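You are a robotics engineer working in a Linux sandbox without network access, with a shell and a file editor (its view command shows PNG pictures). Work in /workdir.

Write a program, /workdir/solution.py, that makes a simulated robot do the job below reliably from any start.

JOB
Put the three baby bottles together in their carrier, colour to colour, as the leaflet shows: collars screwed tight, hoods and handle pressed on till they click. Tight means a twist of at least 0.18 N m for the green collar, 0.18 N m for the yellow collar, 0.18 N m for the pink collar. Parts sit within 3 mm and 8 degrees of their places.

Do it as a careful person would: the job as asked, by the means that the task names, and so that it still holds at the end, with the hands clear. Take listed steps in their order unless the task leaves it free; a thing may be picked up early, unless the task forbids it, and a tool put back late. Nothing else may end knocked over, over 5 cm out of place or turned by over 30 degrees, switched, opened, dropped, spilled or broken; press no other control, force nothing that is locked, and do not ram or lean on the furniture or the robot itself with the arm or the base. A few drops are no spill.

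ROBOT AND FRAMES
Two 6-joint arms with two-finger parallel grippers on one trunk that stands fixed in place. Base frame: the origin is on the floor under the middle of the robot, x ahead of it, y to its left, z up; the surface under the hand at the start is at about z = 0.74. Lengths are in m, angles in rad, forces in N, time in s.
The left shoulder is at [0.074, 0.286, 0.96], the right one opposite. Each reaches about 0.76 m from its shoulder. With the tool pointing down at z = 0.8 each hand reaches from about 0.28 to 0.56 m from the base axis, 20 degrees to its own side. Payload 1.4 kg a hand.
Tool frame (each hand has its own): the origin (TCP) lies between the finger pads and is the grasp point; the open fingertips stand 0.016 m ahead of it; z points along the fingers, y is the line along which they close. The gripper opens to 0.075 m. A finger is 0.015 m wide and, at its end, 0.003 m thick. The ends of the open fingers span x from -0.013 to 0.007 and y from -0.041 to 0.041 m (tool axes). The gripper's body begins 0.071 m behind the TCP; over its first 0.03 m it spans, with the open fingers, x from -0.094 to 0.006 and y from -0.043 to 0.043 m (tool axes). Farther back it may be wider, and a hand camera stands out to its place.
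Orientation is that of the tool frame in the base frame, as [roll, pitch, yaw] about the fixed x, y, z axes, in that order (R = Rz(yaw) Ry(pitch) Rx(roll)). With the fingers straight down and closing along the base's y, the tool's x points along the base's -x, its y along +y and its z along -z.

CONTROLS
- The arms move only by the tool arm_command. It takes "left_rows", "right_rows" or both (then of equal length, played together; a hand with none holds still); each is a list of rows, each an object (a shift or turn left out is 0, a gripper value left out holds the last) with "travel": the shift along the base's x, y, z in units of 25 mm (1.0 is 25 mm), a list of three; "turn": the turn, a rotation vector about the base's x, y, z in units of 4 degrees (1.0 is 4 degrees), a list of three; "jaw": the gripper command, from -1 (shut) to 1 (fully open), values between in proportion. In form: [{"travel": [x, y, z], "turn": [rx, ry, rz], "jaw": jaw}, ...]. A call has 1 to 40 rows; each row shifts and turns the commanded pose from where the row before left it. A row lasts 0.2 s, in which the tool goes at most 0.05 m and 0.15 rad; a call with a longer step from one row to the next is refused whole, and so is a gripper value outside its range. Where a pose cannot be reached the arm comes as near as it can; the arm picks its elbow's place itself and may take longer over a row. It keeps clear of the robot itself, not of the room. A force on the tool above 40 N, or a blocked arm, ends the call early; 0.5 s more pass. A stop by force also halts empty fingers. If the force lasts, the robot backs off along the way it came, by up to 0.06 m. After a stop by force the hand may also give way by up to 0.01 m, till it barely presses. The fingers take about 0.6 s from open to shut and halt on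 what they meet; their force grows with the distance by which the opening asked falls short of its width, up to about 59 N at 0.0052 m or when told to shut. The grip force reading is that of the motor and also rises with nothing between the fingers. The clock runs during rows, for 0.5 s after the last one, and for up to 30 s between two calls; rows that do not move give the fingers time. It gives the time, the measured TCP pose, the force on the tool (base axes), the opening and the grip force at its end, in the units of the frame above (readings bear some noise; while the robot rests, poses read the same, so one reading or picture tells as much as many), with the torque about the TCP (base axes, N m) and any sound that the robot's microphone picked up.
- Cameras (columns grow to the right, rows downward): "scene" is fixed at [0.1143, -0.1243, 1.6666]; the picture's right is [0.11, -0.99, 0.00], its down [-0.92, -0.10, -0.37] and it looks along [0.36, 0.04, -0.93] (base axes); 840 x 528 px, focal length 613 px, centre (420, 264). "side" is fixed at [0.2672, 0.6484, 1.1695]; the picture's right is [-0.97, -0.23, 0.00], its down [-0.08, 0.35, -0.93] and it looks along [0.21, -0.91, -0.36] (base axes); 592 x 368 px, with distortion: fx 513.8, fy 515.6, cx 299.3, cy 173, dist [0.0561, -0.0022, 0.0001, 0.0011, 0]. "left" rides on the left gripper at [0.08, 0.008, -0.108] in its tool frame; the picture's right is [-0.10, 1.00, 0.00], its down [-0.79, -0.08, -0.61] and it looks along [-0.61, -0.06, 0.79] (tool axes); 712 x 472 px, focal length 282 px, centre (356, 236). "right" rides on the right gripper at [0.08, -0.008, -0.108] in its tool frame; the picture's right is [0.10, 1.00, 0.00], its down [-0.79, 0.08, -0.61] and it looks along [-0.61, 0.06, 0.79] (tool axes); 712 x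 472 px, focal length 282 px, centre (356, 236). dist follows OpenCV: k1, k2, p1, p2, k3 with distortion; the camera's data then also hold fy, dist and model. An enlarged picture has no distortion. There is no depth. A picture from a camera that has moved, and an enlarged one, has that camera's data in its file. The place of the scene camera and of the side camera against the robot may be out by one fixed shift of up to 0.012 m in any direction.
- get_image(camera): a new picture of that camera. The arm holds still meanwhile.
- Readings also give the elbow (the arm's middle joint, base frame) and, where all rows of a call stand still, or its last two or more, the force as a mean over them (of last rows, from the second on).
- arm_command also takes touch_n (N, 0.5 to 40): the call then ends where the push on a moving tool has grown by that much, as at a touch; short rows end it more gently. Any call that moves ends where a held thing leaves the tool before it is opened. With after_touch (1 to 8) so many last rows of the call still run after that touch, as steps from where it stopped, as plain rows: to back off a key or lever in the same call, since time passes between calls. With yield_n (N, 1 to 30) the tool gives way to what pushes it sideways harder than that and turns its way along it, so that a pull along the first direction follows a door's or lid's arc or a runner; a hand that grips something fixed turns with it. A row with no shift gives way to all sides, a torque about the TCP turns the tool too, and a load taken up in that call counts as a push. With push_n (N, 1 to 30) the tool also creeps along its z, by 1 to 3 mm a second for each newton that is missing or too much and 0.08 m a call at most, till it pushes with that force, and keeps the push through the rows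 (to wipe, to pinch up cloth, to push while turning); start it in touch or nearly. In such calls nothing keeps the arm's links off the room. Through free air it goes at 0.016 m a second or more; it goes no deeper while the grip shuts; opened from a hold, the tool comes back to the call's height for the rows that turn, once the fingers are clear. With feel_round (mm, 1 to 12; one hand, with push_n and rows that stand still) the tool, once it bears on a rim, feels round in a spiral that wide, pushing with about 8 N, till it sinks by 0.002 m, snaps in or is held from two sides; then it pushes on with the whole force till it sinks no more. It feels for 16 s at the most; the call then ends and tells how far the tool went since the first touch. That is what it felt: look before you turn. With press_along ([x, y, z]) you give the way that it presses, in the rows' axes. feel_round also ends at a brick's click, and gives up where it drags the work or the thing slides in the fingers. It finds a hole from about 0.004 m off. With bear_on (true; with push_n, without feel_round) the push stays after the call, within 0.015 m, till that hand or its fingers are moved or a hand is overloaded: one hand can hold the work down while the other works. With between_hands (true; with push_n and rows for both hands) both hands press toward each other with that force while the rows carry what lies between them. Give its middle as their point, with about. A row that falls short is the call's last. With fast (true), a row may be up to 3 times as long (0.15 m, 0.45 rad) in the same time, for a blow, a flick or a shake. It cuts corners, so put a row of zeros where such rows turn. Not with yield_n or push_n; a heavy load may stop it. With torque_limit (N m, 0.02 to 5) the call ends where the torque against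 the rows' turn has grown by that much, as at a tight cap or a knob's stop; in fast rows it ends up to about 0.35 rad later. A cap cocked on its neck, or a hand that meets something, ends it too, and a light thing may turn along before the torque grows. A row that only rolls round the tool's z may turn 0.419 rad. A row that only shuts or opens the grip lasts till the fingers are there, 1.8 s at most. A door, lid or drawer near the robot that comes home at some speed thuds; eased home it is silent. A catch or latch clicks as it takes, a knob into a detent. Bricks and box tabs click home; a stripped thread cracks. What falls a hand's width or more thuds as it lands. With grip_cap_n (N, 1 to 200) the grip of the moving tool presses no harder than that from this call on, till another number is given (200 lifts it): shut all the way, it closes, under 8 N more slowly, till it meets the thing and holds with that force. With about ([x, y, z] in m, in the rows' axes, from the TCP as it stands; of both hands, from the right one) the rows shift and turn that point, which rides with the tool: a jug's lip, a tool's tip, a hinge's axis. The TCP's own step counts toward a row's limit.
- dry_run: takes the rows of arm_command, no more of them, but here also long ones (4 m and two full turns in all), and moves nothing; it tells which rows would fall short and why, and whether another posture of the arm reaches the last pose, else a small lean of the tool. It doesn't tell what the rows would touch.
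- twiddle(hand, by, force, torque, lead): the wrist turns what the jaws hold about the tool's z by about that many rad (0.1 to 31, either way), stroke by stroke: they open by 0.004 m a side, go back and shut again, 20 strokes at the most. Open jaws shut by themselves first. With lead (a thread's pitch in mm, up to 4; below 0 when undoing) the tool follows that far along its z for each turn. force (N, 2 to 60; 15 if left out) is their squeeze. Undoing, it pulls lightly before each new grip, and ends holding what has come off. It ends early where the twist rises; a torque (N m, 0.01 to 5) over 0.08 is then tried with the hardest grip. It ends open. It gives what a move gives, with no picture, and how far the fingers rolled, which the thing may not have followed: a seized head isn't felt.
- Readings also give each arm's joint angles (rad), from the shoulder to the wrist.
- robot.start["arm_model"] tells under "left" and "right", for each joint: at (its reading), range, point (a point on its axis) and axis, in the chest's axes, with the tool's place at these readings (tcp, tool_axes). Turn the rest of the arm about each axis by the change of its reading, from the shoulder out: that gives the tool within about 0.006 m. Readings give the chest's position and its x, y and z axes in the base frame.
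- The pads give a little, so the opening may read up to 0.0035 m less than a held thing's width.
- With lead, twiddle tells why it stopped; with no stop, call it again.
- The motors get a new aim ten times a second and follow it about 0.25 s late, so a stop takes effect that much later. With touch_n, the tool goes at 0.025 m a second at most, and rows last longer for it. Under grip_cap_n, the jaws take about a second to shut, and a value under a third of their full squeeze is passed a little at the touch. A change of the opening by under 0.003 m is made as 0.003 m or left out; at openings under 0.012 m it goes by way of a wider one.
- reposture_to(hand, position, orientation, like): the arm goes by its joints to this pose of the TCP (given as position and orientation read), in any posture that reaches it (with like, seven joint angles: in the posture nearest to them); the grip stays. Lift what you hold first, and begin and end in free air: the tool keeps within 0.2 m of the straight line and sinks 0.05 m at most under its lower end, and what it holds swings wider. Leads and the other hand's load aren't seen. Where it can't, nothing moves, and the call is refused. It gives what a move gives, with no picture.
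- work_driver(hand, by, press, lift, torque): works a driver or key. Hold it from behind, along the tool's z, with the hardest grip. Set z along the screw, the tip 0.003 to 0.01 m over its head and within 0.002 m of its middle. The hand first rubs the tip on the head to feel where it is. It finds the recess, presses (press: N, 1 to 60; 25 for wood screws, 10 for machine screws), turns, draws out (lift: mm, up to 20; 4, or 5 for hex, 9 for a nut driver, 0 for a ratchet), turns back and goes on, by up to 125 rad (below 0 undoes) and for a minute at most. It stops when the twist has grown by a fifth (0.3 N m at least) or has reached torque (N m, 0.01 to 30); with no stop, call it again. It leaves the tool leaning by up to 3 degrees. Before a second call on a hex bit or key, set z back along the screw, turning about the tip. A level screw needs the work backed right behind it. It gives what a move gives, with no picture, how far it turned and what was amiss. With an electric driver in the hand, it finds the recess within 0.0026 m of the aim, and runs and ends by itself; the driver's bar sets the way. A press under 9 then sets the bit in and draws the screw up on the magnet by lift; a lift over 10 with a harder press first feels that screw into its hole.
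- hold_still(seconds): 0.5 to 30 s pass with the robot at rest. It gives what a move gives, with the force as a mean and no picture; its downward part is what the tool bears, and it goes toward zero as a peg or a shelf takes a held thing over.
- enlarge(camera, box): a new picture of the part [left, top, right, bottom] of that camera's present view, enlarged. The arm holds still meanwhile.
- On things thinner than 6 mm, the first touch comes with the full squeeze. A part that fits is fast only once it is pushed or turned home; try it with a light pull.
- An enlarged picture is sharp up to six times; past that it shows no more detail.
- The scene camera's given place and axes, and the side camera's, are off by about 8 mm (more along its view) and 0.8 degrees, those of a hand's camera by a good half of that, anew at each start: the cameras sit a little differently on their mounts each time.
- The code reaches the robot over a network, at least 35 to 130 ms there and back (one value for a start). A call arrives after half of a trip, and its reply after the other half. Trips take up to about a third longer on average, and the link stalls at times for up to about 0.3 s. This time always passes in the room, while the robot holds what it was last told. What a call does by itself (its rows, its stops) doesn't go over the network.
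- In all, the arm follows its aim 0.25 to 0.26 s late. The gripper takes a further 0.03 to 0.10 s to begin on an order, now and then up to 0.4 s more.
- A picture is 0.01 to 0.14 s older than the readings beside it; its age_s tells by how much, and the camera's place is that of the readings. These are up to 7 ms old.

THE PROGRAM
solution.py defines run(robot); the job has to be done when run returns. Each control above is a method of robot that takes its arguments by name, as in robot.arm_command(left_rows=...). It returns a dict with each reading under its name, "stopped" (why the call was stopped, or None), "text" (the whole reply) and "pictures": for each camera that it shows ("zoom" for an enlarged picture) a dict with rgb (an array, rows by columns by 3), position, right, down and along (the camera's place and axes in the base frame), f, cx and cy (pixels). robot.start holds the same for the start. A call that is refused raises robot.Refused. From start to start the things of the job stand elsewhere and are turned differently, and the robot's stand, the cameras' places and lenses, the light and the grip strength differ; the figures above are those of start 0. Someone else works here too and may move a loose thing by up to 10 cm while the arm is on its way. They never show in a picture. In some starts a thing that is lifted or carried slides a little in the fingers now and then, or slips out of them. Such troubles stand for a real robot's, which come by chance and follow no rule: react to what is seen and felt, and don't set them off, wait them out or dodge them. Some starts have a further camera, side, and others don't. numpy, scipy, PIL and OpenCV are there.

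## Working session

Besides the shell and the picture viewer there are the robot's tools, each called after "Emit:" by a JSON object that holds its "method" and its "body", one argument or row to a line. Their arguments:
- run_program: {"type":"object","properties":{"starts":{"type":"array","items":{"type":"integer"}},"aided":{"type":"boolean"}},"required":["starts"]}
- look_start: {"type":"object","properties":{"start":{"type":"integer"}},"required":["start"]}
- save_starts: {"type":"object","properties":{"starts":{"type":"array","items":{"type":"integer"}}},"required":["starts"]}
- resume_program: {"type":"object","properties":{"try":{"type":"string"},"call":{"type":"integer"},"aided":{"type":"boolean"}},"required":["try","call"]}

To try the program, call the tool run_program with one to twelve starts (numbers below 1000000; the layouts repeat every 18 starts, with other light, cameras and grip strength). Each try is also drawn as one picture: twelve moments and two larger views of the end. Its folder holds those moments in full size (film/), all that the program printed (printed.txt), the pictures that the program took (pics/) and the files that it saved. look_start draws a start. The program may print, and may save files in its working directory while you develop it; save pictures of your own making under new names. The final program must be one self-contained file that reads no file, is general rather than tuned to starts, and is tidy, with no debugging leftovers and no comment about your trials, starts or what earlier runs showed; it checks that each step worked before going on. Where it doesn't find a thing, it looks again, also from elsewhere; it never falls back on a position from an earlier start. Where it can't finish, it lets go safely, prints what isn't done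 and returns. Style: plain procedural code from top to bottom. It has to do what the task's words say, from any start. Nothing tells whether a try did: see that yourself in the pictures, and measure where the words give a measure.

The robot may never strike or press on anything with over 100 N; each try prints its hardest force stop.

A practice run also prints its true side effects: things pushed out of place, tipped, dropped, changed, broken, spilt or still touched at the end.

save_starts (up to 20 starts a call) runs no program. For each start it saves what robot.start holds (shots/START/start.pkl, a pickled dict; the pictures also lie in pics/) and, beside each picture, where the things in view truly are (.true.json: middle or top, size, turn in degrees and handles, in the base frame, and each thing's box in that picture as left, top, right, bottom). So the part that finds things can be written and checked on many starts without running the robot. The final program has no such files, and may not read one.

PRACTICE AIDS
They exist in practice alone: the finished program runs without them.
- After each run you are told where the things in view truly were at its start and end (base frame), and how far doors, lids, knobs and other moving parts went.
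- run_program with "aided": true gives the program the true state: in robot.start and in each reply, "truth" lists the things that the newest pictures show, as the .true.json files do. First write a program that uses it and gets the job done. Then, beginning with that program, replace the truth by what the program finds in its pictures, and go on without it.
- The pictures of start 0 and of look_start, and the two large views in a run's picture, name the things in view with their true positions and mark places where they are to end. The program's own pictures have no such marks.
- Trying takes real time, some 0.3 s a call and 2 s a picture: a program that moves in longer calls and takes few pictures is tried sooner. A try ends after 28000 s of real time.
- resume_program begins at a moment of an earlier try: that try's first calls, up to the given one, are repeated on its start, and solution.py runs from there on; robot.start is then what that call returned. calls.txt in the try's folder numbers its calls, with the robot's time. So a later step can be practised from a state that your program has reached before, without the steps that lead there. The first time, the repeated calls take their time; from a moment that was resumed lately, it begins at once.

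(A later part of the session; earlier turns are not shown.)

```bash
cd /workdir; cat src/i_steps.py
```

```text
from h_hands import *
# ---------------------------------------------------------------- finding the kit

# heading outwards in degrees, and distance from the arm's base
OVERVIEWS = ((-12, 0.3), (-45, 0.36), (10, 0.3), (-25, 0.48), (-65, 0.3))


def overview_pose(hand, outwards, distance):
    return hand_at(hand, outwards * DEG * SIDE[hand], distance, 1.0, 12 * DEG)


def see_fingers(hand):
    """Learns from the fingers' outline how the hand's camera sits."""
    observe(close_up(hand, tool_pose(hand)[:3, 3], 0.06), [add_part('fingers', 'black', np.eye(4), np.zeros(6), hand)])


def survey():
    """Finds the kit, and ties both arms' estimates to it."""
    for hand in HANDS:
        rest(hand)
    find(sharp_picture('scene'), missing(), 0.7)
    for hand in HANDS:
        for outwards, distance in OVERVIEWS[:2]:
            travel(hand, overview_pose(hand, outwards, distance), 0.075)
            see_fingers(hand)
            view = look(hand)
            review(view)
            find(view, missing(), 0.7)
        rest(hand)
    search(False)
    mark_patch()


def look_closely(part, fallen):
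    """Checks from near by that a part which was just found is one, and which way up it is."""
    middle = middle_of(part)
    for hand in sorted(HANDS, key=lambda hand: np.linalg.norm(middle - arm_base(hand))):
        rest(OTHER[hand])
        if watch(hand, [part], middle):
            look(hand)
            view = close_up(hand, middle_of(part), 0.02 + sight_of(part))
            job['parts'].remove(part)
            if not any(try_place(view, part, T, guess=True) for T in part['guesses']):
                find(view, [part], fallen=fallen, area=middle[:2] + np.array([[-0.05], [0.05]]))
            dev('closely', part['name'], part in job['parts'], part_pose(part)[:3, 3], part_pose(part)[:3, 2], view=view, truth=part)  # DEV
            if part not in job['parts']:
                job['mistaken'].append((part['name'], middle))
            return


def search(fallen):
    """Looks for whatever is missing, from one place after another."""
    for camera, place in 2 * ([('scene', None)] + [(hand, place) for place in OVERVIEWS for hand in HANDS]):
        wanted = missing()
        if not wanted:
            break
        for hand in HANDS:
            if hand != camera:
                rest(hand)
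        if place is None or travel(camera, overview_pose(camera, *place), 0.075):
            view = sharp_picture(camera)
            observe(view, job['parts'])
            review(view)
            for part in wanted:
                any(try_place(view, part, T, guess=True) for T in part['guesses'])
            find(view, missing(), fallen=fallen)
            dev('searched', camera, [part['name'] for part in missing()], view=view)  # DEV
            for part in wanted:
                if part in job['parts'] and part['kind'] != 'carrier':
                    look_closely(part, fallen)
    job['mistaken'] = []
    if missing():
        raise RuntimeError('not found: ' + ', '.join(part['name'] for part in missing()))


# ---------------------------------------------------------------- the joints

HOOD_TOP = 45 * MM
PITCH = 3 * MM
COLLAR_HOME = 101.5 * MM
ROLL_LIMIT = 1.75


def join(part, bottle, foot):
    """From now on the part is a piece of the bottle."""
    bottle['pieces'].append(part['pieces'][0][:2] + (foot,))
    job['parts'].remove(part)
    job['kit'].remove(part)


def split(bottle):
    """Takes the bottle's topmost piece to be a part of its own again."""
    kind, colour, foot = bottle['pieces'].pop()
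    part = add_part(kind, colour, part_pose(bottle) @ pose(foot), [0.0015, 0.0015, 0.0007, 0.01, 0.01, 0])
    job['parts'].append(part)
    job['kit'].append(part)
    return part


def on_bottle(part, bottle):
    return apply(inverse(part_pose(bottle)), part_pose(part)[:3, 3])


def stand_in_ring(bottle, grip, seat, yaw):
    if lower_into(bottle, grip, seat, yaw, 0.001):
        let_go(bottle, grip)
        loosen(seat['base'], [0.001, 0.001, 0, 0, 0, 0.01])
        if sits(bottle, seat):
            stands_at(bottle, TABLE + PLATE)
            bottle['loose'] = False


def lay_on(part, grip, seat, yaw):
    if drop_on(part, grip, seat, yaw):
        join(part, seat['base'], seat['at'])


def lay_collar_on(collar, grip, seat, yaw):
    """A collar only goes over a teat that lies well centred; one that doesn't is left to be laid on anew."""
    bottle = seat['base']
    teat = split(bottle)
    seen = look_at([teat, bottle], HANDS, middle_of(teat), 0.045)
    off = on_bottle(teat, bottle) * [1, 1, 0] * seen
    dev('teat off', off * 1e3, seen)  # DEV
    if np.linalg.norm(off) < 0.0013:
        join(teat, bottle, off + ON_BOTTLE['teat'] * UP)
        if drop_on(collar, grip, dict(seat, at=seat['at'] + off / 2), yaw):
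            bottle['pieces'][-1] = bottle['pieces'][-1][:2] + (ON_BOTTLE['teat'] * UP,)
            join(collar, bottle, seat['at'])


def press_till_click(hand, point, clicks):
    """Presses down through a point, harder and harder, till there have been more than so many clicks."""
    T = tool_pose(hand)
    for force in (5, 10, 15, 20, 25, 30):
        if job['clicks'] > clicks or move(hand, [T], push=pressing(point, force)):
            break
        dev('  press', force, job['reply'][hand + '_ft_force'], (tool_pose(hand) - T)[:3, 3] * 1e3, quiet=True)  # DEV
    move(hand, [tool_pose(hand)])
    return job['clicks'] > clicks


def press_hood_on(hood, grip, seat, yaw):
    """Lays a hood on its collar and presses it home with the shut fingertips."""
    hand, bottle, clicks = hood['holder'], seat['base'], job['clicks']
    R = leaning(yaw, min(upright_tilt(in_hand(hood)), 60 * DEG))

    def goal(height):
        return pose(part_pose(hood)[:3, 3] + (HOOD_TOP + height) * UP - R @ FINGERTIP, R)

    if not drop_on(hood, grip, seat, yaw):
        return
    lift(hand, HOOD_TOP + 0.012)
    move(hand, [goal(0.015)], jaw=-1, grip_cap_n=15)
    for _ in range(3):
        look_at([hood], HANDS, goal(0)[:3, 3], 0.06)
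        creep(hand, goal(0.002))
        move(hand, [goal(-0.001)], 0.002)
        clicked = press_till_click(hand, apply(tool_pose(hand), FINGERTIP), clicks)
        move(hand, [goal(0.02)], 0.01)
        loosen(bottle, [0.001, 0.001, 0, 0, 0, 0])
        if not sits(hood, seat):
            return
        if clicked:
            join(hood, bottle, seat['at'])
            return
    raise RuntimeError(f"the {hood['name']} doesn't click")


def press_handle_on(handle, grip, seat, yaw):
    hand, clicks = handle['holder'], job['clicks']
    if lower_into(handle, grip, seat, yaw, 0.004):
        set_jaws(hand, 0, grip_cap_n=200)
        if press_till_click(hand, seat_point(seat), clicks):
            let_go(handle, grip)
            loosen(seat['base'], [0.001, 0.001, 0, 0, 0, 0.01])
            handle['loose'] = not sits(handle, seat)


def twist_on(bottle):
    """Starts a collar on its thread by strokes about the upright, bearing down so that the bottle stays. True if it took."""
    collar, grip = split(bottle), GRIPS['collar']
    stroke = longest_stroke(collar, bottle)
    if not np.isfinite(stroke['cost']):
        raise RuntimeError(f"no room to turn the {collar['name']}")
    hand, yaw = stroke['hand'], heading(stroke['hand'], part_pose(collar)[:3, 3]) + stroke['turn']
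    angles = -np.arange(5 * DEG, stroke['span'] + DEG, 5 * DEG)
    dev('strokes', stroke)  # DEV
    started = False
    if reach_round(collar, grip, stroke):
        for turned in np.arange(stroke['span'], 720 * DEG, stroke['span']):
            set_jaws(hand, 0, grip_cap_n=30)
            T, foot = tool_pose(hand), part_pose(collar)[:3, 3]
            if abs(opening(hand) - grip['width']) < 0.003:
                move(hand, [T] + [raised(turn_about(foot, angle * UP) @ T, angle * PITCH / (2 * np.pi)) for angle in angles],
                     push=pressing(foot, 12))
                move(hand, [tool_pose(hand)])
            set_jaws(hand, grip['open'])
            loosen(collar, [0.001, 0.001, 0.0007, 0.01, 0.01, 0])
            loosen(bottle, [0.001, 0.001, 0, 0, 0, 0])
            loosen(the('carrier'), [0.0005, 0.0005, 0, 0, 0, 0.005])
            look_at([collar, bottle], [hand], foot, 0.06)
            dev('stroke', on_bottle(collar, bottle) * 1e3, '%.2f' % collar['fit'], truth=collar)  # DEV
            started = turned > 230 * DEG and on_bottle(collar, bottle)[2] < ON_BOTTLE['collar'] - 0.0013
            if started:
                break
            foot = part_pose(collar)[:3, 3]
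            move(hand, [grasp_pose(foot + 0.002 * UP, grip, yaw + angle, stroke['tilt']) for angle in np.r_[angles[::-2], 0]])
            look(hand, foot, 0.06)
            settle(hand, grasp_pose(part_pose(collar)[:3, 3], grip, yaw, stroke['tilt']), 0.0015, 3)
        lift(hand, 0.06)
    if collar in job['parts']:
        join(collar, bottle, on_bottle(collar, bottle)[2] * UP)
    return started


def station(bottle):
    """A tool pose that holds the bottle out level, well over the table, its foot towards the other hand."""
    hand, local = bottle['holder'], inverse(in_hand(bottle))
    options = []
    for x, y, z, bearing, slope in itertools.product((0.32, 0.38), (0.0, -0.06), (1.1, 1.16, 1.22), (60, 75), (0, 12, 24)):
        axis = np.cos(slope * DEG) * level(bearing * DEG * SIDE[hand]) + np.sin(slope * DEG) * UP
        feet = np.array([pose([x, y * SIDE[hand], z], turn_onto(UP, axis) @ rot(UP * roll)) for roll in np.arange(0, 360, 15) * DEG])
        own = reach_slack(hand, feet @ local)
        other = min(reach_slack(OTHER[hand], feet @ pose(UP * depth)).max() for depth in (0.012, -0.08))
        options.append((min(own.max(), other) - 0.1 * z, feet[own.argmax()] @ local))
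    return max(options, key=lambda option: option[0])[1]


def roll(hand, angle, step, **options):
    aim, count = job['aim'][hand], int(np.ceil(abs(angle) / step))
    return command(hand, [aim @ pose(np.zeros(3), rot(UP * angle * (i + 1) / count)) for i in range(count)], **options)


def wrist_roll(hand, T=None):
    return posture(hand, read_pose(hand) if T is None else T)['angles'][5]


def twist_felt(hand, axis):
    return np.array(job['reply'][hand + '_moment']) @ axis


def turn_bottle(hand, turner, axis, step):
    """One stroke of the turning hand. True if the collar came up tight in it."""
    idle = twist_felt(hand, axis)
    set_jaws(turner, 0, grip_cap_n=45)
    dev('grip', opening(turner), '%.2f %.2f' % (idle, twist_felt(hand, axis)), job['reply'][hand + '_ft_force'], job['reply'][turner + '_ft_force'])  # DEV
    while opening(turner) > 0.04 and wrist_roll(turner) < ROLL_LIMIT - 0.2:
        stopped = roll(turner, ROLL_LIMIT - wrist_roll(turner), step, torque_limit=0.2)
        dev('rolled', '%.2f' % wrist_roll(turner), '%.2f %.2f' % (twist_felt(hand, axis) - idle, -twist_felt(turner, axis)), stopped)  # DEV
        if not stopped:
            break
        for _ in range(16):
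            roll(turner, 0.025, 0.025)
            held, turning = twist_felt(hand, axis) - idle, -twist_felt(turner, axis)
            dev('  twist %.2f %.2f lag %.3f' % (held, turning, trail(turner)[5]))  # DEV
            if (held > 0.28 and turning > 0.5) or turning > 0.75:
                roll(turner, -0.15, 0.05)
                return held > 0.2
    return False


def screw_tight(bottle, grip):
    """One hand holds the collar while the other turns the bottle by its foot till both feel the twist."""
    hand, turner = bottle['holder'], OTHER[bottle['holder']]
    rest(turner)
    if not travel(hand, station(bottle)) or not holds(hand, grip) or not see_held(bottle, [hand]):
        return False
    spin = min((pose(np.zeros(3), rot(UP * angle)) for angle in np.arange(0, 360, 5) * DEG),
               key=lambda spin: abs(wrist_roll(turner, part_pose(bottle) @ spin)))

    def goal(back, turn=-ROLL_LIMIT):
        T = part_pose(bottle) @ pose((0.012 - back) * UP) @ spin
        return T @ pose(np.zeros(3), rot(UP * (turn - wrist_roll(turner, T))))

    tight, to_go = False, (bottle['pieces'][-1][2][2] - COLLAR_HOME) / PITCH * 2 * np.pi
    if travel(turner, goal(0.09), 0.075):
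        look_at([bottle], HANDS, middle_of(bottle), 0.1)
        move(turner, [goal(0.04)], 0.01)
        for stroke in range(1, 7):
            if not holds(hand, grip) or not see_held(bottle, [hand]):
                break
            settle(turner, goal(0), 0.002, 3)
            look(turner, part_pose(bottle)[:3, 3], 0.06)
            settle(turner, goal(0), 0.0015, 3)
            tight = turn_bottle(hand, turner, part_pose(bottle)[:3, 2], 0.12 if 2 * ROLL_LIMIT * stroke < to_go - 2 else 0.05)
            set_jaws(turner, 0.075)
            if tight:
                break
            roll(turner, -ROLL_LIMIT - wrist_roll(turner), 0.13)
        move(turner, [goal(0.09, wrist_roll(turner))], 0.015)
    rest(turner)
    return tight


# ---------------------------------------------------------------- the job

JOINTS = {'bottle': stand_in_ring, 'vent': lay_on, 'teat': lay_on, 'collar': lay_collar_on, 'hood': press_hood_on, 'handle': press_handle_on}


def has(bottle, kind):
    return any(piece[0] == kind for piece in bottle['pieces'])


def open_seats(kind):
    """The seats that still wait for a part of this kind, by colour."""
    if kind == 'handle':
        return {'white': make_seat(kind, the('carrier'))} if the(kind)['loose'] else {}
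    bottles = {colour: the('bottle', colour) for colour in COLOURS}
    if kind == 'bottle':
        return {colour: make_seat(kind, the('carrier'), colour) for colour, bottle in bottles.items() if bottle['loose']}
    return {colour: make_seat(kind, bottle) for colour, bottle in bottles.items() if not has(bottle, kind)}


def loose_parts():
    return [part for part in job['parts'] if part['loose'] and part['kind'] != 'carrier']


def shunning(part, costs):
    """The costs of taking a part, raised for a hand that has already failed to get round it."""
    return {hand: costs[hand] + 3 * job['balked'].count((part['name'], hand)) for hand in HANDS}


def deliver(part, grip, seat, turn):
    """Makes the joint of a held part; where that fails, the part is left on its seat or on the table for another try."""
    hand = part['holder']
    yaw = heading(hand, seat_point(seat)) + turn
    if bring_over(part, grip, seat, yaw):
        dev(checkpoint='over')  # DEV
        JOINTS[part['kind']](part, grip, seat, yaw)
    if part['holder']:
        lift_clear(part)
        rest(OTHER[hand])
        set_down(part, grip, free_spots(part, seat_point(seat)))
    elif opening(hand) > 0.02:
        lift(hand, max(headroom(part, grip), seat['clears']) + 0.013)


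def tighten(bottle):
    """Starts a collar on its thread, then takes the bottle out by it, screws it tight and puts the bottle back."""
    if not twist_on(bottle):
        return
    dev(checkpoint='twisted')  # DEV
    kind, colour, foot = bottle['pieces'][-1]
    grip = dict(GRIPS['collar'], tip=foot[2] + GRIPS['collar']['tip'], force=200)
    costs = shunning(bottle, taking_costs(bottle, grip))
    carry = best_carry(costs, costs)
    if take(bottle, grip, carry):
        bottle['loose'] = True
        if screw_tight(bottle, grip):
            job['tight'].add(colour)
            bottle['pieces'][-1] = (kind, colour, COLLAR_HOME * UP)
        dev('tight' if colour in job['tight'] else 'NOT TIGHT', truth=bottle)  # DEV
        if holds(carry['hand'], grip):
            see_held(bottle, [carry['hand']])
        deliver(bottle, grip, make_seat('bottle', the('carrier'), colour), carry['turn'])


def shift(part, avoid):
    """Stands a part upright on a better spot of the table. False if there is no way to."""
    spots = free_spots(part, avoid)
    carry = best_shift(part, spots)
    dev('SHIFT', part['name'], part_pose(part)[:3, 3], part_pose(part)[:3, 2], {k: v for k, v in carry.items() if k != 'grip'}, carry.get('grip', {}).get('tip'), checkpoint='shift')  # DEV
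    if np.isfinite(carry['cost']) and take(part, carry['grip'], carry):
        set_down(part, carry['grip'], spots)
    return np.isfinite(carry['cost'])


def make_way(part):
    """Moves a part that can't be carried straight to its seat, or else what stands in the way of taking it."""
    place = middle_of(part)
    if shift(part, place if upright(part) else np.zeros(3)):
        return
    near = [other for other in loose_parts() if other is not part and np.linalg.norm(middle_of(other) - place) < 0.22]
    near.sort(key=lambda other: np.linalg.norm(middle_of(other) - place) - can_take(part, [other]))
    if not can_take(part, near) or not any(shift(other, place) for other in near):
        raise RuntimeError(f"the {part['name']} is out of reach")


def fit_one(kind, seats):
    """Fits the easiest part of a kind."""
    parts, grip = [part for part in loose_parts() if part['kind'] == kind], GRIPS[kind]
    for part in parts:
        if not upright(part):
            return make_way(part)
    if kind == 'bottle':
        for part in loose_parts():
            if part['kind'] != 'bottle' and upright(part) and not can_take(part, loose_parts(), True) and can_take(part, loose_parts()):
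                return make_way(part)
    taking = [shunning(part, taking_costs(part, grip)) for part in parts]
    placing = {colour: placing_costs(seat, grip) for colour, seat in seats.items()}
    pairings = [[(best_carry(costs, placing[colour]), part, seats[colour]) for part, costs, colour in zip(parts, taking, order)]
                for order in itertools.permutations(seats)
                if all(part['colour'] == colour or part['colour'] not in COLOURS for part, colour in zip(parts, order))]
    pairing = min(pairings, key=lambda pairs: sum(min(pair[0]['cost'], 20) for pair in pairs))
    carry, part, seat = min(pairing, key=lambda pair: pair[0]['cost'])
    dev('== next', part['name'], part_pose(part)[:2, 3], carry['hand'], '%.1f' % carry['cost'], checkpoint=kind)  # DEV
    if carry['cost'] > 12:
        return make_way(part)
    if take(part, grip, carry):
        deliver(part, grip, seat, carry['seat turn'])


def advance():
    """Does the next thing that the leaflet asks for. False when nothing is left."""
    search(True)
    slack = [the('bottle', colour) for colour in COLOURS if has(the('bottle', colour), 'collar') and colour not in job['tight']]
    for kind in JOINTS:
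        if kind == 'collar' and slack:
            tighten(slack[0])
            return True
        if open_seats(kind):
            fit_one(kind, open_seats(kind))
            return True
    return False


def leave_off():
    """Puts down what a hand still holds and takes both hands clear."""
    for part in [part for part in job['parts'] if part['holder']]:
        set_down(part, GRIPS[part['kind']], free_spots(part, np.zeros(3)))
    for hand in HANDS:
        rest(hand)


def attempt(step):
    try:
        step()
    except (RuntimeError, job['robot'].Refused) as trouble:
        import traceback; dev('TROUBLE', traceback.format_exc()[-600:])  # DEV
        print('Stopped:', trouble)


def assemble():
    survey()
    for _ in range(60):
        if not advance():
            return


def run(robot):
    start_job(robot)
    list_kit()
    attempt(assemble)
    attempt(leave_off)
    undone = [f'{colour} {kind}' for kind in JOINTS for colour in open_seats(kind)]
    undone += [f'tightening the {colour} collar' for colour in COLOURS if colour not in job['tight']]
    print('Not done: ' + ', '.join(undone) if undone else 'All three bottles are put together in the carrier.')
```

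```bash
cd /workdir; cat dev/hooks.py dev/tools.py dev/sim.py dev/t_find.py; cat lg.sh m.sh; ls runs | tail -20; ls shots | head -50
```

```text
from tools import *
import tools,traceback,os
KEEP=True
class Counting:
    def __init__(s,r,n=0): s.r=r; s.n=n; s.start=r.start; s.Refused=r.Refused; s.truth=None; s.spent={}
    def __getattr__(s,k):
        def f(**a):
            s.n+=1; t=time.time(); r=getattr(s.r,k)(**a); c=s.spent.setdefault(k,[0,0]); c[0]+=1; c[1]+=time.time()-t
            if r.get('truth'): s.truth=r['truth']
            return r
        return f
def fmt(a):
    if isinstance(a,np.ndarray): return np.array2string(a,precision=3 if abs(a).max()<1.3 and a.size==3 or a.size==2 and abs(a).max()<.8 else 1,suppress_small=True)
    if isinstance(a,float): return ('%.4f' if abs(a)<.08 else '%.2f')%a
    if isinstance(a,dict): return ' '.join(f'{k}={fmt(v)}' for k,v in a.items())
    return str(a)
def install(robot,n=0,pictures=True):
    R=Counting(robot,n); log=open('log.txt','w'); T0=time.time()
    def hook(*a,view=None,quiet=False,truth=None,checkpoint=None,keep=False):
        s=' '.join(fmt(x) for x in a)
        if view is not None:
            if pictures or not quiet: draw(view,f'c{R.n} '+s[:60])
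            s+=f" [v{job.get('n')} {view['camera']} "+' '.join(f"{p['kind'][:2]}{p['fit']:.2f}/{p['seen']}" for p in job['parts'] if p['seen'] and (view['f']>400 and view['camera']!='scene' or p['fit']<.5))+']'
        if keep and KEEP: tools.keep(view,'%03d'%job['n'])
        if truth is not None and R.truth:
            tp=[t for t in truth_parts(R.truth) if t[0]==truth['kind'] and t[1]==truth['colour']]
            if tp:
                t=min(tp,key=lambda t:np.linalg.norm(t[2][:3,3]-part_pose(truth)[:3,3]))[3]; s+=f" TRUE {t['centre'][:2]} z{t['foot_top_z'][0]} y{t['yaw']} t{t['tilt']}"
        if checkpoint:
            d={k:v for k,v in job.items() if k not in('robot','dev','reply')}; d['last']={k:v for k,v in job['reply'].items() if k not in('pictures','truth')}
            pickle.dump(d,open(f'c{R.n}.pkl','wb')); s+=f' <{checkpoint} c{R.n}>'
        print(f"{time.time()-T0:.0f}s c{R.n} t{job['reply']['t']:.0f}",s,file=log,flush=True)
        if a and isinstance(a[0],str) and a[0].split()[0].isupper() and a[0]!='REPLY': print(f'c{R.n}',s[:200])
    job['dev']=hook
    return R,log,T0
def restore(R,path):
    d=pickle.load(open(path,'rb')); job.update(d); job.update(robot=R,reply=d['last'])
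def guarded(f,robot,path=None,pictures=True):
    R,log,T0=install(robot,int(os.path.basename(path)[1:-4]) if path else 0,pictures)
    if path: restore(R,path)
    try: f(R)
    except Exception: s=traceback.format_exc(); print(s[-500:]); print(s,file=log)
    print('real %.0fs'%(time.time()-T0),'calls',R.n,{k:(c[0],round(c[1])) for k,c in R.spent.items()},'cpu %.0f'%time.process_time()); log.close()
import sys,pickle,time; sys.path.insert(0,'/workdir/src'); sys.path.insert(0,'/workdir/dev')
from i_steps import *
np.set_printoptions(precision=2,suppress=True,linewidth=200)
def truth_parts(truth):
    out=[]
    for t in truth:
        w=t['name'].split(); kind={'insert':'vent'}.get(w[-1],w[-1])
        if kind not in SHAPES and kind!='carrier': continue
        c={'vent':'blue','teat':'amber','carrier':'white'}.get(kind,w[0])
        out.append((kind,c,pose([t['centre'][0],t['centre'][1],t['foot_top_z'][0]],rot(UP*t['yaw']*DEG) if kind=='carrier' else np.eye(3)),t))
    return out
def from_truth(truth,s=0.001):
    for kind,c,T,t in truth_parts(truth):
        job['parts'].append(add_part(kind,c,T,[s,s,.0002,.001,.001,.01 if kind=='carrier' else 0]))
def draw(view,name,parts=None,scale=1):
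    im=np.ascontiguousarray(np.clip(view['rgb'][:,:,::-1]*255,0,255).astype(np.uint8))
    if scale!=1: im=cv2.resize(im,None,fx=scale,fy=scale,interpolation=cv2.INTER_CUBIC)
    fr=all_frames(); view['T']=camera_frame(view['camera'],fr)[0]; pcs=solids(fr)
    for p in parts or job['parts']:
        T=part_frame(p,fr)[0]; u=None
        for c,e in visible_edges(view,p,fr,pcs):
            U=project(view,apply(T,e['points']))[0]
            for u in U: cv2.circle(im,tuple(int(t) for t in((u+.5)*scale-.5)*8),7,(0,0,255) if p['fit']>.5 else (255,255,0),-1,cv2.LINE_AA,3)
        if u is not None: cv2.putText(im,f"{p['fit']:.2f}",tuple(int(t) for t in U.mean(0)*scale),0,.45,(255,255,255),1,cv2.LINE_AA)
    job['n']=job.get('n',0)+1
    cv2.putText(im,f"{job['n']} {name}",(4,14),0,.5,(255,0,255),1,cv2.LINE_AA)
    cv2.imwrite(f"v{job['n']:03d}.jpg",im,[1,88])
def save(name):
    pickle.dump({k:v for k,v in job.items() if k not in('robot','reply')},open(name+'.pkl','wb'))
def load(robot,path):
    job.update(pickle.load(open(path,'rb'))); job.update(robot=robot,reply=robot.start)
def get_part(kind,colour=None,near=None):
    c=[p for p in job['parts'] if p['kind']==kind and colour in(None,p['colour'])]
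    if near is not None: c.sort(key=lambda p:np.linalg.norm(part_pose(p)[:2,3]-near[:2]))
    return c[0]
def truth_now(kind,near,cam='scene'):
    tr=[t for t in truth_parts(job['robot'].get_image(camera=cam)['truth']) if t[0]==kind]
    t=min(tr,key=lambda t:np.linalg.norm(t[2][:3,3]-near))[3]
    return {k:t[k] for k in('name','centre','yaw','tilt','foot_top_z')}
def status(h):
    r=job['reply']; return f"t{r['t']:.1f} F{np.round(r[h+'_ft_force'],1)} M{np.round(r[h+'_moment'],2)} w{r[h+'_width']} g{r[h+'_gripper_force']} {r['stopped'] or ''} {r.get('sound','')}"
def calibrate(hand):
    f=add_part('fingers','black',np.eye(4),np.zeros(6),hand)
    v=take_picture(hand,tool_pose(hand)[:3,3],2); observe(v,[f]); draw(v,'fingers',[f]); print(hand,'eye',job['x'][job['mount slot'][hand]]*1e3,f['fit'])
def at(h,p,tilt,dyaw=0): p=np.array(p); return pose(p,leaning(heading(h,p)+dyaw*DEG,tilt*DEG))
def rep(p): T=part_pose(p); return f"{p['name']} {np.round(T[:3,3]*1e3,1)} tilt {np.round(T[:2,2]/DEG,1)} fit {p['fit']:.2f}/{p['seen']}"
def keep(view,name):
    job.setdefault('kept',[]); d={k:v for k,v in job.items() if k not in('robot','kept','log','dev')}; d['reply']={k:v for k,v in job['reply'].items() if k not in('pictures','truth')}
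    v={k:view[k] for k in('camera','f','centre','T')}; v['rgb']=np.clip(view['rgb']*255,0,255).round().astype(np.uint8)
    pickle.dump((v,d),open(f"k_{name}.pkl",'wb'))
def unkeep(path):
    v,d=pickle.load(open(path,'rb')); job.clear(); job.update(d); v['rgb']=v['rgb'].astype(np.float32)/255; return v

def torques(h):
    r=job['reply']; T=read_pose(h); a=posture(h,T); J=np.c_[np.cross(a['axes'],T[:3,3]-a['points']),a['axes']]
    return J@np.r_[r[h+'_ft_force'],r[h+'_moment']]
def merge(base,p,z):
    base['pieces'].append((p['kind'],p['colour'],UP*z)); job['parts']=[q for q in job['parts'] if q is not p]

def truths(cam,names):
    tr=job['robot'].get_image(camera=cam)['truth']
    return ' | '.join(f"{t['name'].split()[-1]} {np.round(np.array(t['centre'][:2])*1e3).astype(int)} z{t['foot_top_z'][0]} y{t['yaw']} t{t['tilt']}" for n in names for t in tr if t['name']==n)
from lay import *
HANDLES={0:(.58,-.24),1:(.67,-.37),2:(.59,-.15),3:(.68,-.18),4:(.37,-.17),5:(.47,-.08),6:(.37,-.35),7:(.36,-.2),9:(.52,-.31),10:(.41,-.22),12:(.28,-.16),13:(.62,-.27),14:(.527,-.202),15:(.32,-.36),16:(.43,-.31)}
class Fake:
    Refused=KeyError
    def __init__(s,n): s.start=pickle.load(open(f'/workdir/shots/{n}/start.pkl','rb'))
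    def get_image(s,camera): return s.start
def setpose(h,T,w=None):
    job['reply']=dict(job['reply']); job['reply'][h+'_position']=T[:3,3]; job['reply'][h+'_orientation']=Rotation.from_matrix(T[:3,:3]).as_euler('xyz')
    if w is not None: job['reply'][h+'_width']=w
def all_truth(n):
    import glob
    L=layout(n)
    for m in range(500,520):
        if m%18==n: L+=layout(m)
    for f in glob.glob('/workdir/runs/03[34]_start*/survey.pkl'):
        if int(f.split('start')[1].split('/')[0])%18==n: L+=pickle.load(open(f,'rb'))[1]
    out=[]
    for t in L:
        if not any(t['name']==u['name'] and np.hypot(*np.subtract(t['centre'],u['centre'])[:2])<.01 for u in out): out.append(t)
    return out
def setup(n):
    job.clear(); start_job(Fake(n)); list_kit(); from_truth([t for t in all_truth(n) if 'handle' not in t['name']])
    job['parts'].append(add_part('handle','white',pose([*HANDLES.get(n,(.45,-.42)),TABLE]),np.zeros(6)))
    job['kit']=list(job['parts']); mark_patch()
    for h in HANDS: setpose(h,rest_pose(h))
import i_steps as S
def fake():
    def take(p,g,c): p['c']=c; p['g']=g; return True
    def deliver(p,g,seat,turn):
        c=p['c']; out.append(f"{p['kind'][:2]}:{c['hand'][0]}{c['tilt']/DEG:.0f}/{c['cost']:.1f}")
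        if p['kind'] in('bottle','handle'): put_at(p,pose(seat_point(seat)),np.zeros(6)); p['loose']=False
        else: join(p,seat['base'],seat['at'])
    def set_down(p,g,spots):
        c=p['c']; h=c['hand']; pt=grip_point(p,g); local=inverse(grasp_pose(pt,g,heading(h,pt)+c['turn'],c['tilt']))@part_pose(p)
        cost,T,spot=best_set_down(h,p,local,spots)
        out.append(f"SHIFT({p['name']} {pt[:2].round(2)} {h[0]}{c['tilt']/DEG:.0f} tip{g['tip']*1e3:.0f} c{c['cost']:.1f} ->{spot[:2].round(2)} lean{np.degrees(np.arccos(min(1,(T@local)[2,2]))):.0f})"); put_at(p,pose(spot),np.zeros(6))
    def tighten(b):
        c=split(b); s=longest_stroke(c,b); join(c,b,UP*.1015); job['tight'].add(b['colour']); out.append(f"tw{s['span']/DEG:.0f}" if np.isfinite(s['cost']) else 'NOSTROKE')
    S.take,S.deliver,S.set_down,S.tighten=take,deliver,set_down,tighten
out=[]
if __name__=='__main__':
  fake()
  for n in (map(int,sys.argv[1:]) if sys.argv[1:] else range(18)):
    setup(n); out.clear(); t0=time.time()
    try:
        for _ in range(30):
            if not S.advance(): break
    except Exception as e: out.append(repr(e))
    print(f"L{n}",' '.join(o for o in out if not(o[2]==':' and float(o.split('/')[1])<4) and o!='tw90'),'%.0fs'%(time.time()-t0),flush=True)
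from sv import *
import time
names=sys.argv[1].split(',')
for f in FILES:
    V,truth=get(f); job['reply']=V['scene']['reply']; list_kit(); TP=truth_parts(truth); t0=time.time(); out=f.split('/')[-2][9:]
    for name in names:
        v=use(V[name]); job['tried']=[]
        if job['parts']: observe(v,job['parts'])
        find_missing(v); rej=[]
        for n,s,p,ok,fit,sh in job['tried']:
            d=min([np.linalg.norm((T[:3,3]-p)[:2]) for k,c,T,t in TP if f'{c} {k}'==n]+[9])
            if 'handle' in n: out+=f' [H {s:.2f} {fit:.2f} {ok}]'
            elif d<.04 and not ok: rej.append(f'{n.split()[1]} {fit:.2f}')
            elif d>=.04 and ok: out+=f" (FALSE {n} {s:.2f} {fit:.2f} {sh:.2f})"
        out+=f" |{len(job['parts'])} {rej[:4] if rej else ''}"
    err=[min(np.linalg.norm((T[:3,3]-part_pose(p)[:3,3])[:2]) for k,c,T,t in TP+[(p['kind'],p['colour'],np.eye(4),0)] if f'{c} {k}'==p['name']) for p in job['parts'] if p['kind']!='handle']
    print(out,'err %.1f'%(max(err+[0])*1e3),[p['name'] for p in missing()],'%.1fs'%(time.time()-t0))
#!/bin/bash
# lg.sh run [from-call] [to-call] : log without picture lines
f=$(ls -d runs/$1* | head -1)/log.txt
awk -v a=${2:-0} -v b=${3:-99999} '{c=substr($2,2)+0; if(c>=a&&c<=b)print}' $f | grep -v -E "${SKIP:-^[0-9]+s c[0-9]+ t[0-9]+ +(\[v|tried|travel)}" | sed 's/np.float64//g; s/  */ /g' | cut -c1-${W:-170}
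#!/bin/bash
# m.sh run cols scale n1 n2 ... : montage of debug pictures
r=$1; c=$2; s=$3; shift 3; f=""
for n in "$@"; do f="$f $(ls runs/$r/v$(printf %03d $n).jpg)"; done
python3 -c "
import sys; sys.path.insert(0,'dev')
from mont import mont
mont(sys.argv[1:],$c,'view/a.png',$s)" $f
034_start33
034_start34
036_start14
037_start14
037_start23
037_start25
038_start14
038_start25
039_start14
039_start25
040_start36
040_start37
040_start39
040_start40
040_start44
040_start45
041_start36
042_start37
042_start40
042_start45
0
1
10
11
12
13
14
15
16
17
2
3
4
5
500
501
502
503
504
505
506
507
508
509
510
511
512
513
514
515
516
517
518
519
6
7
8
9
```

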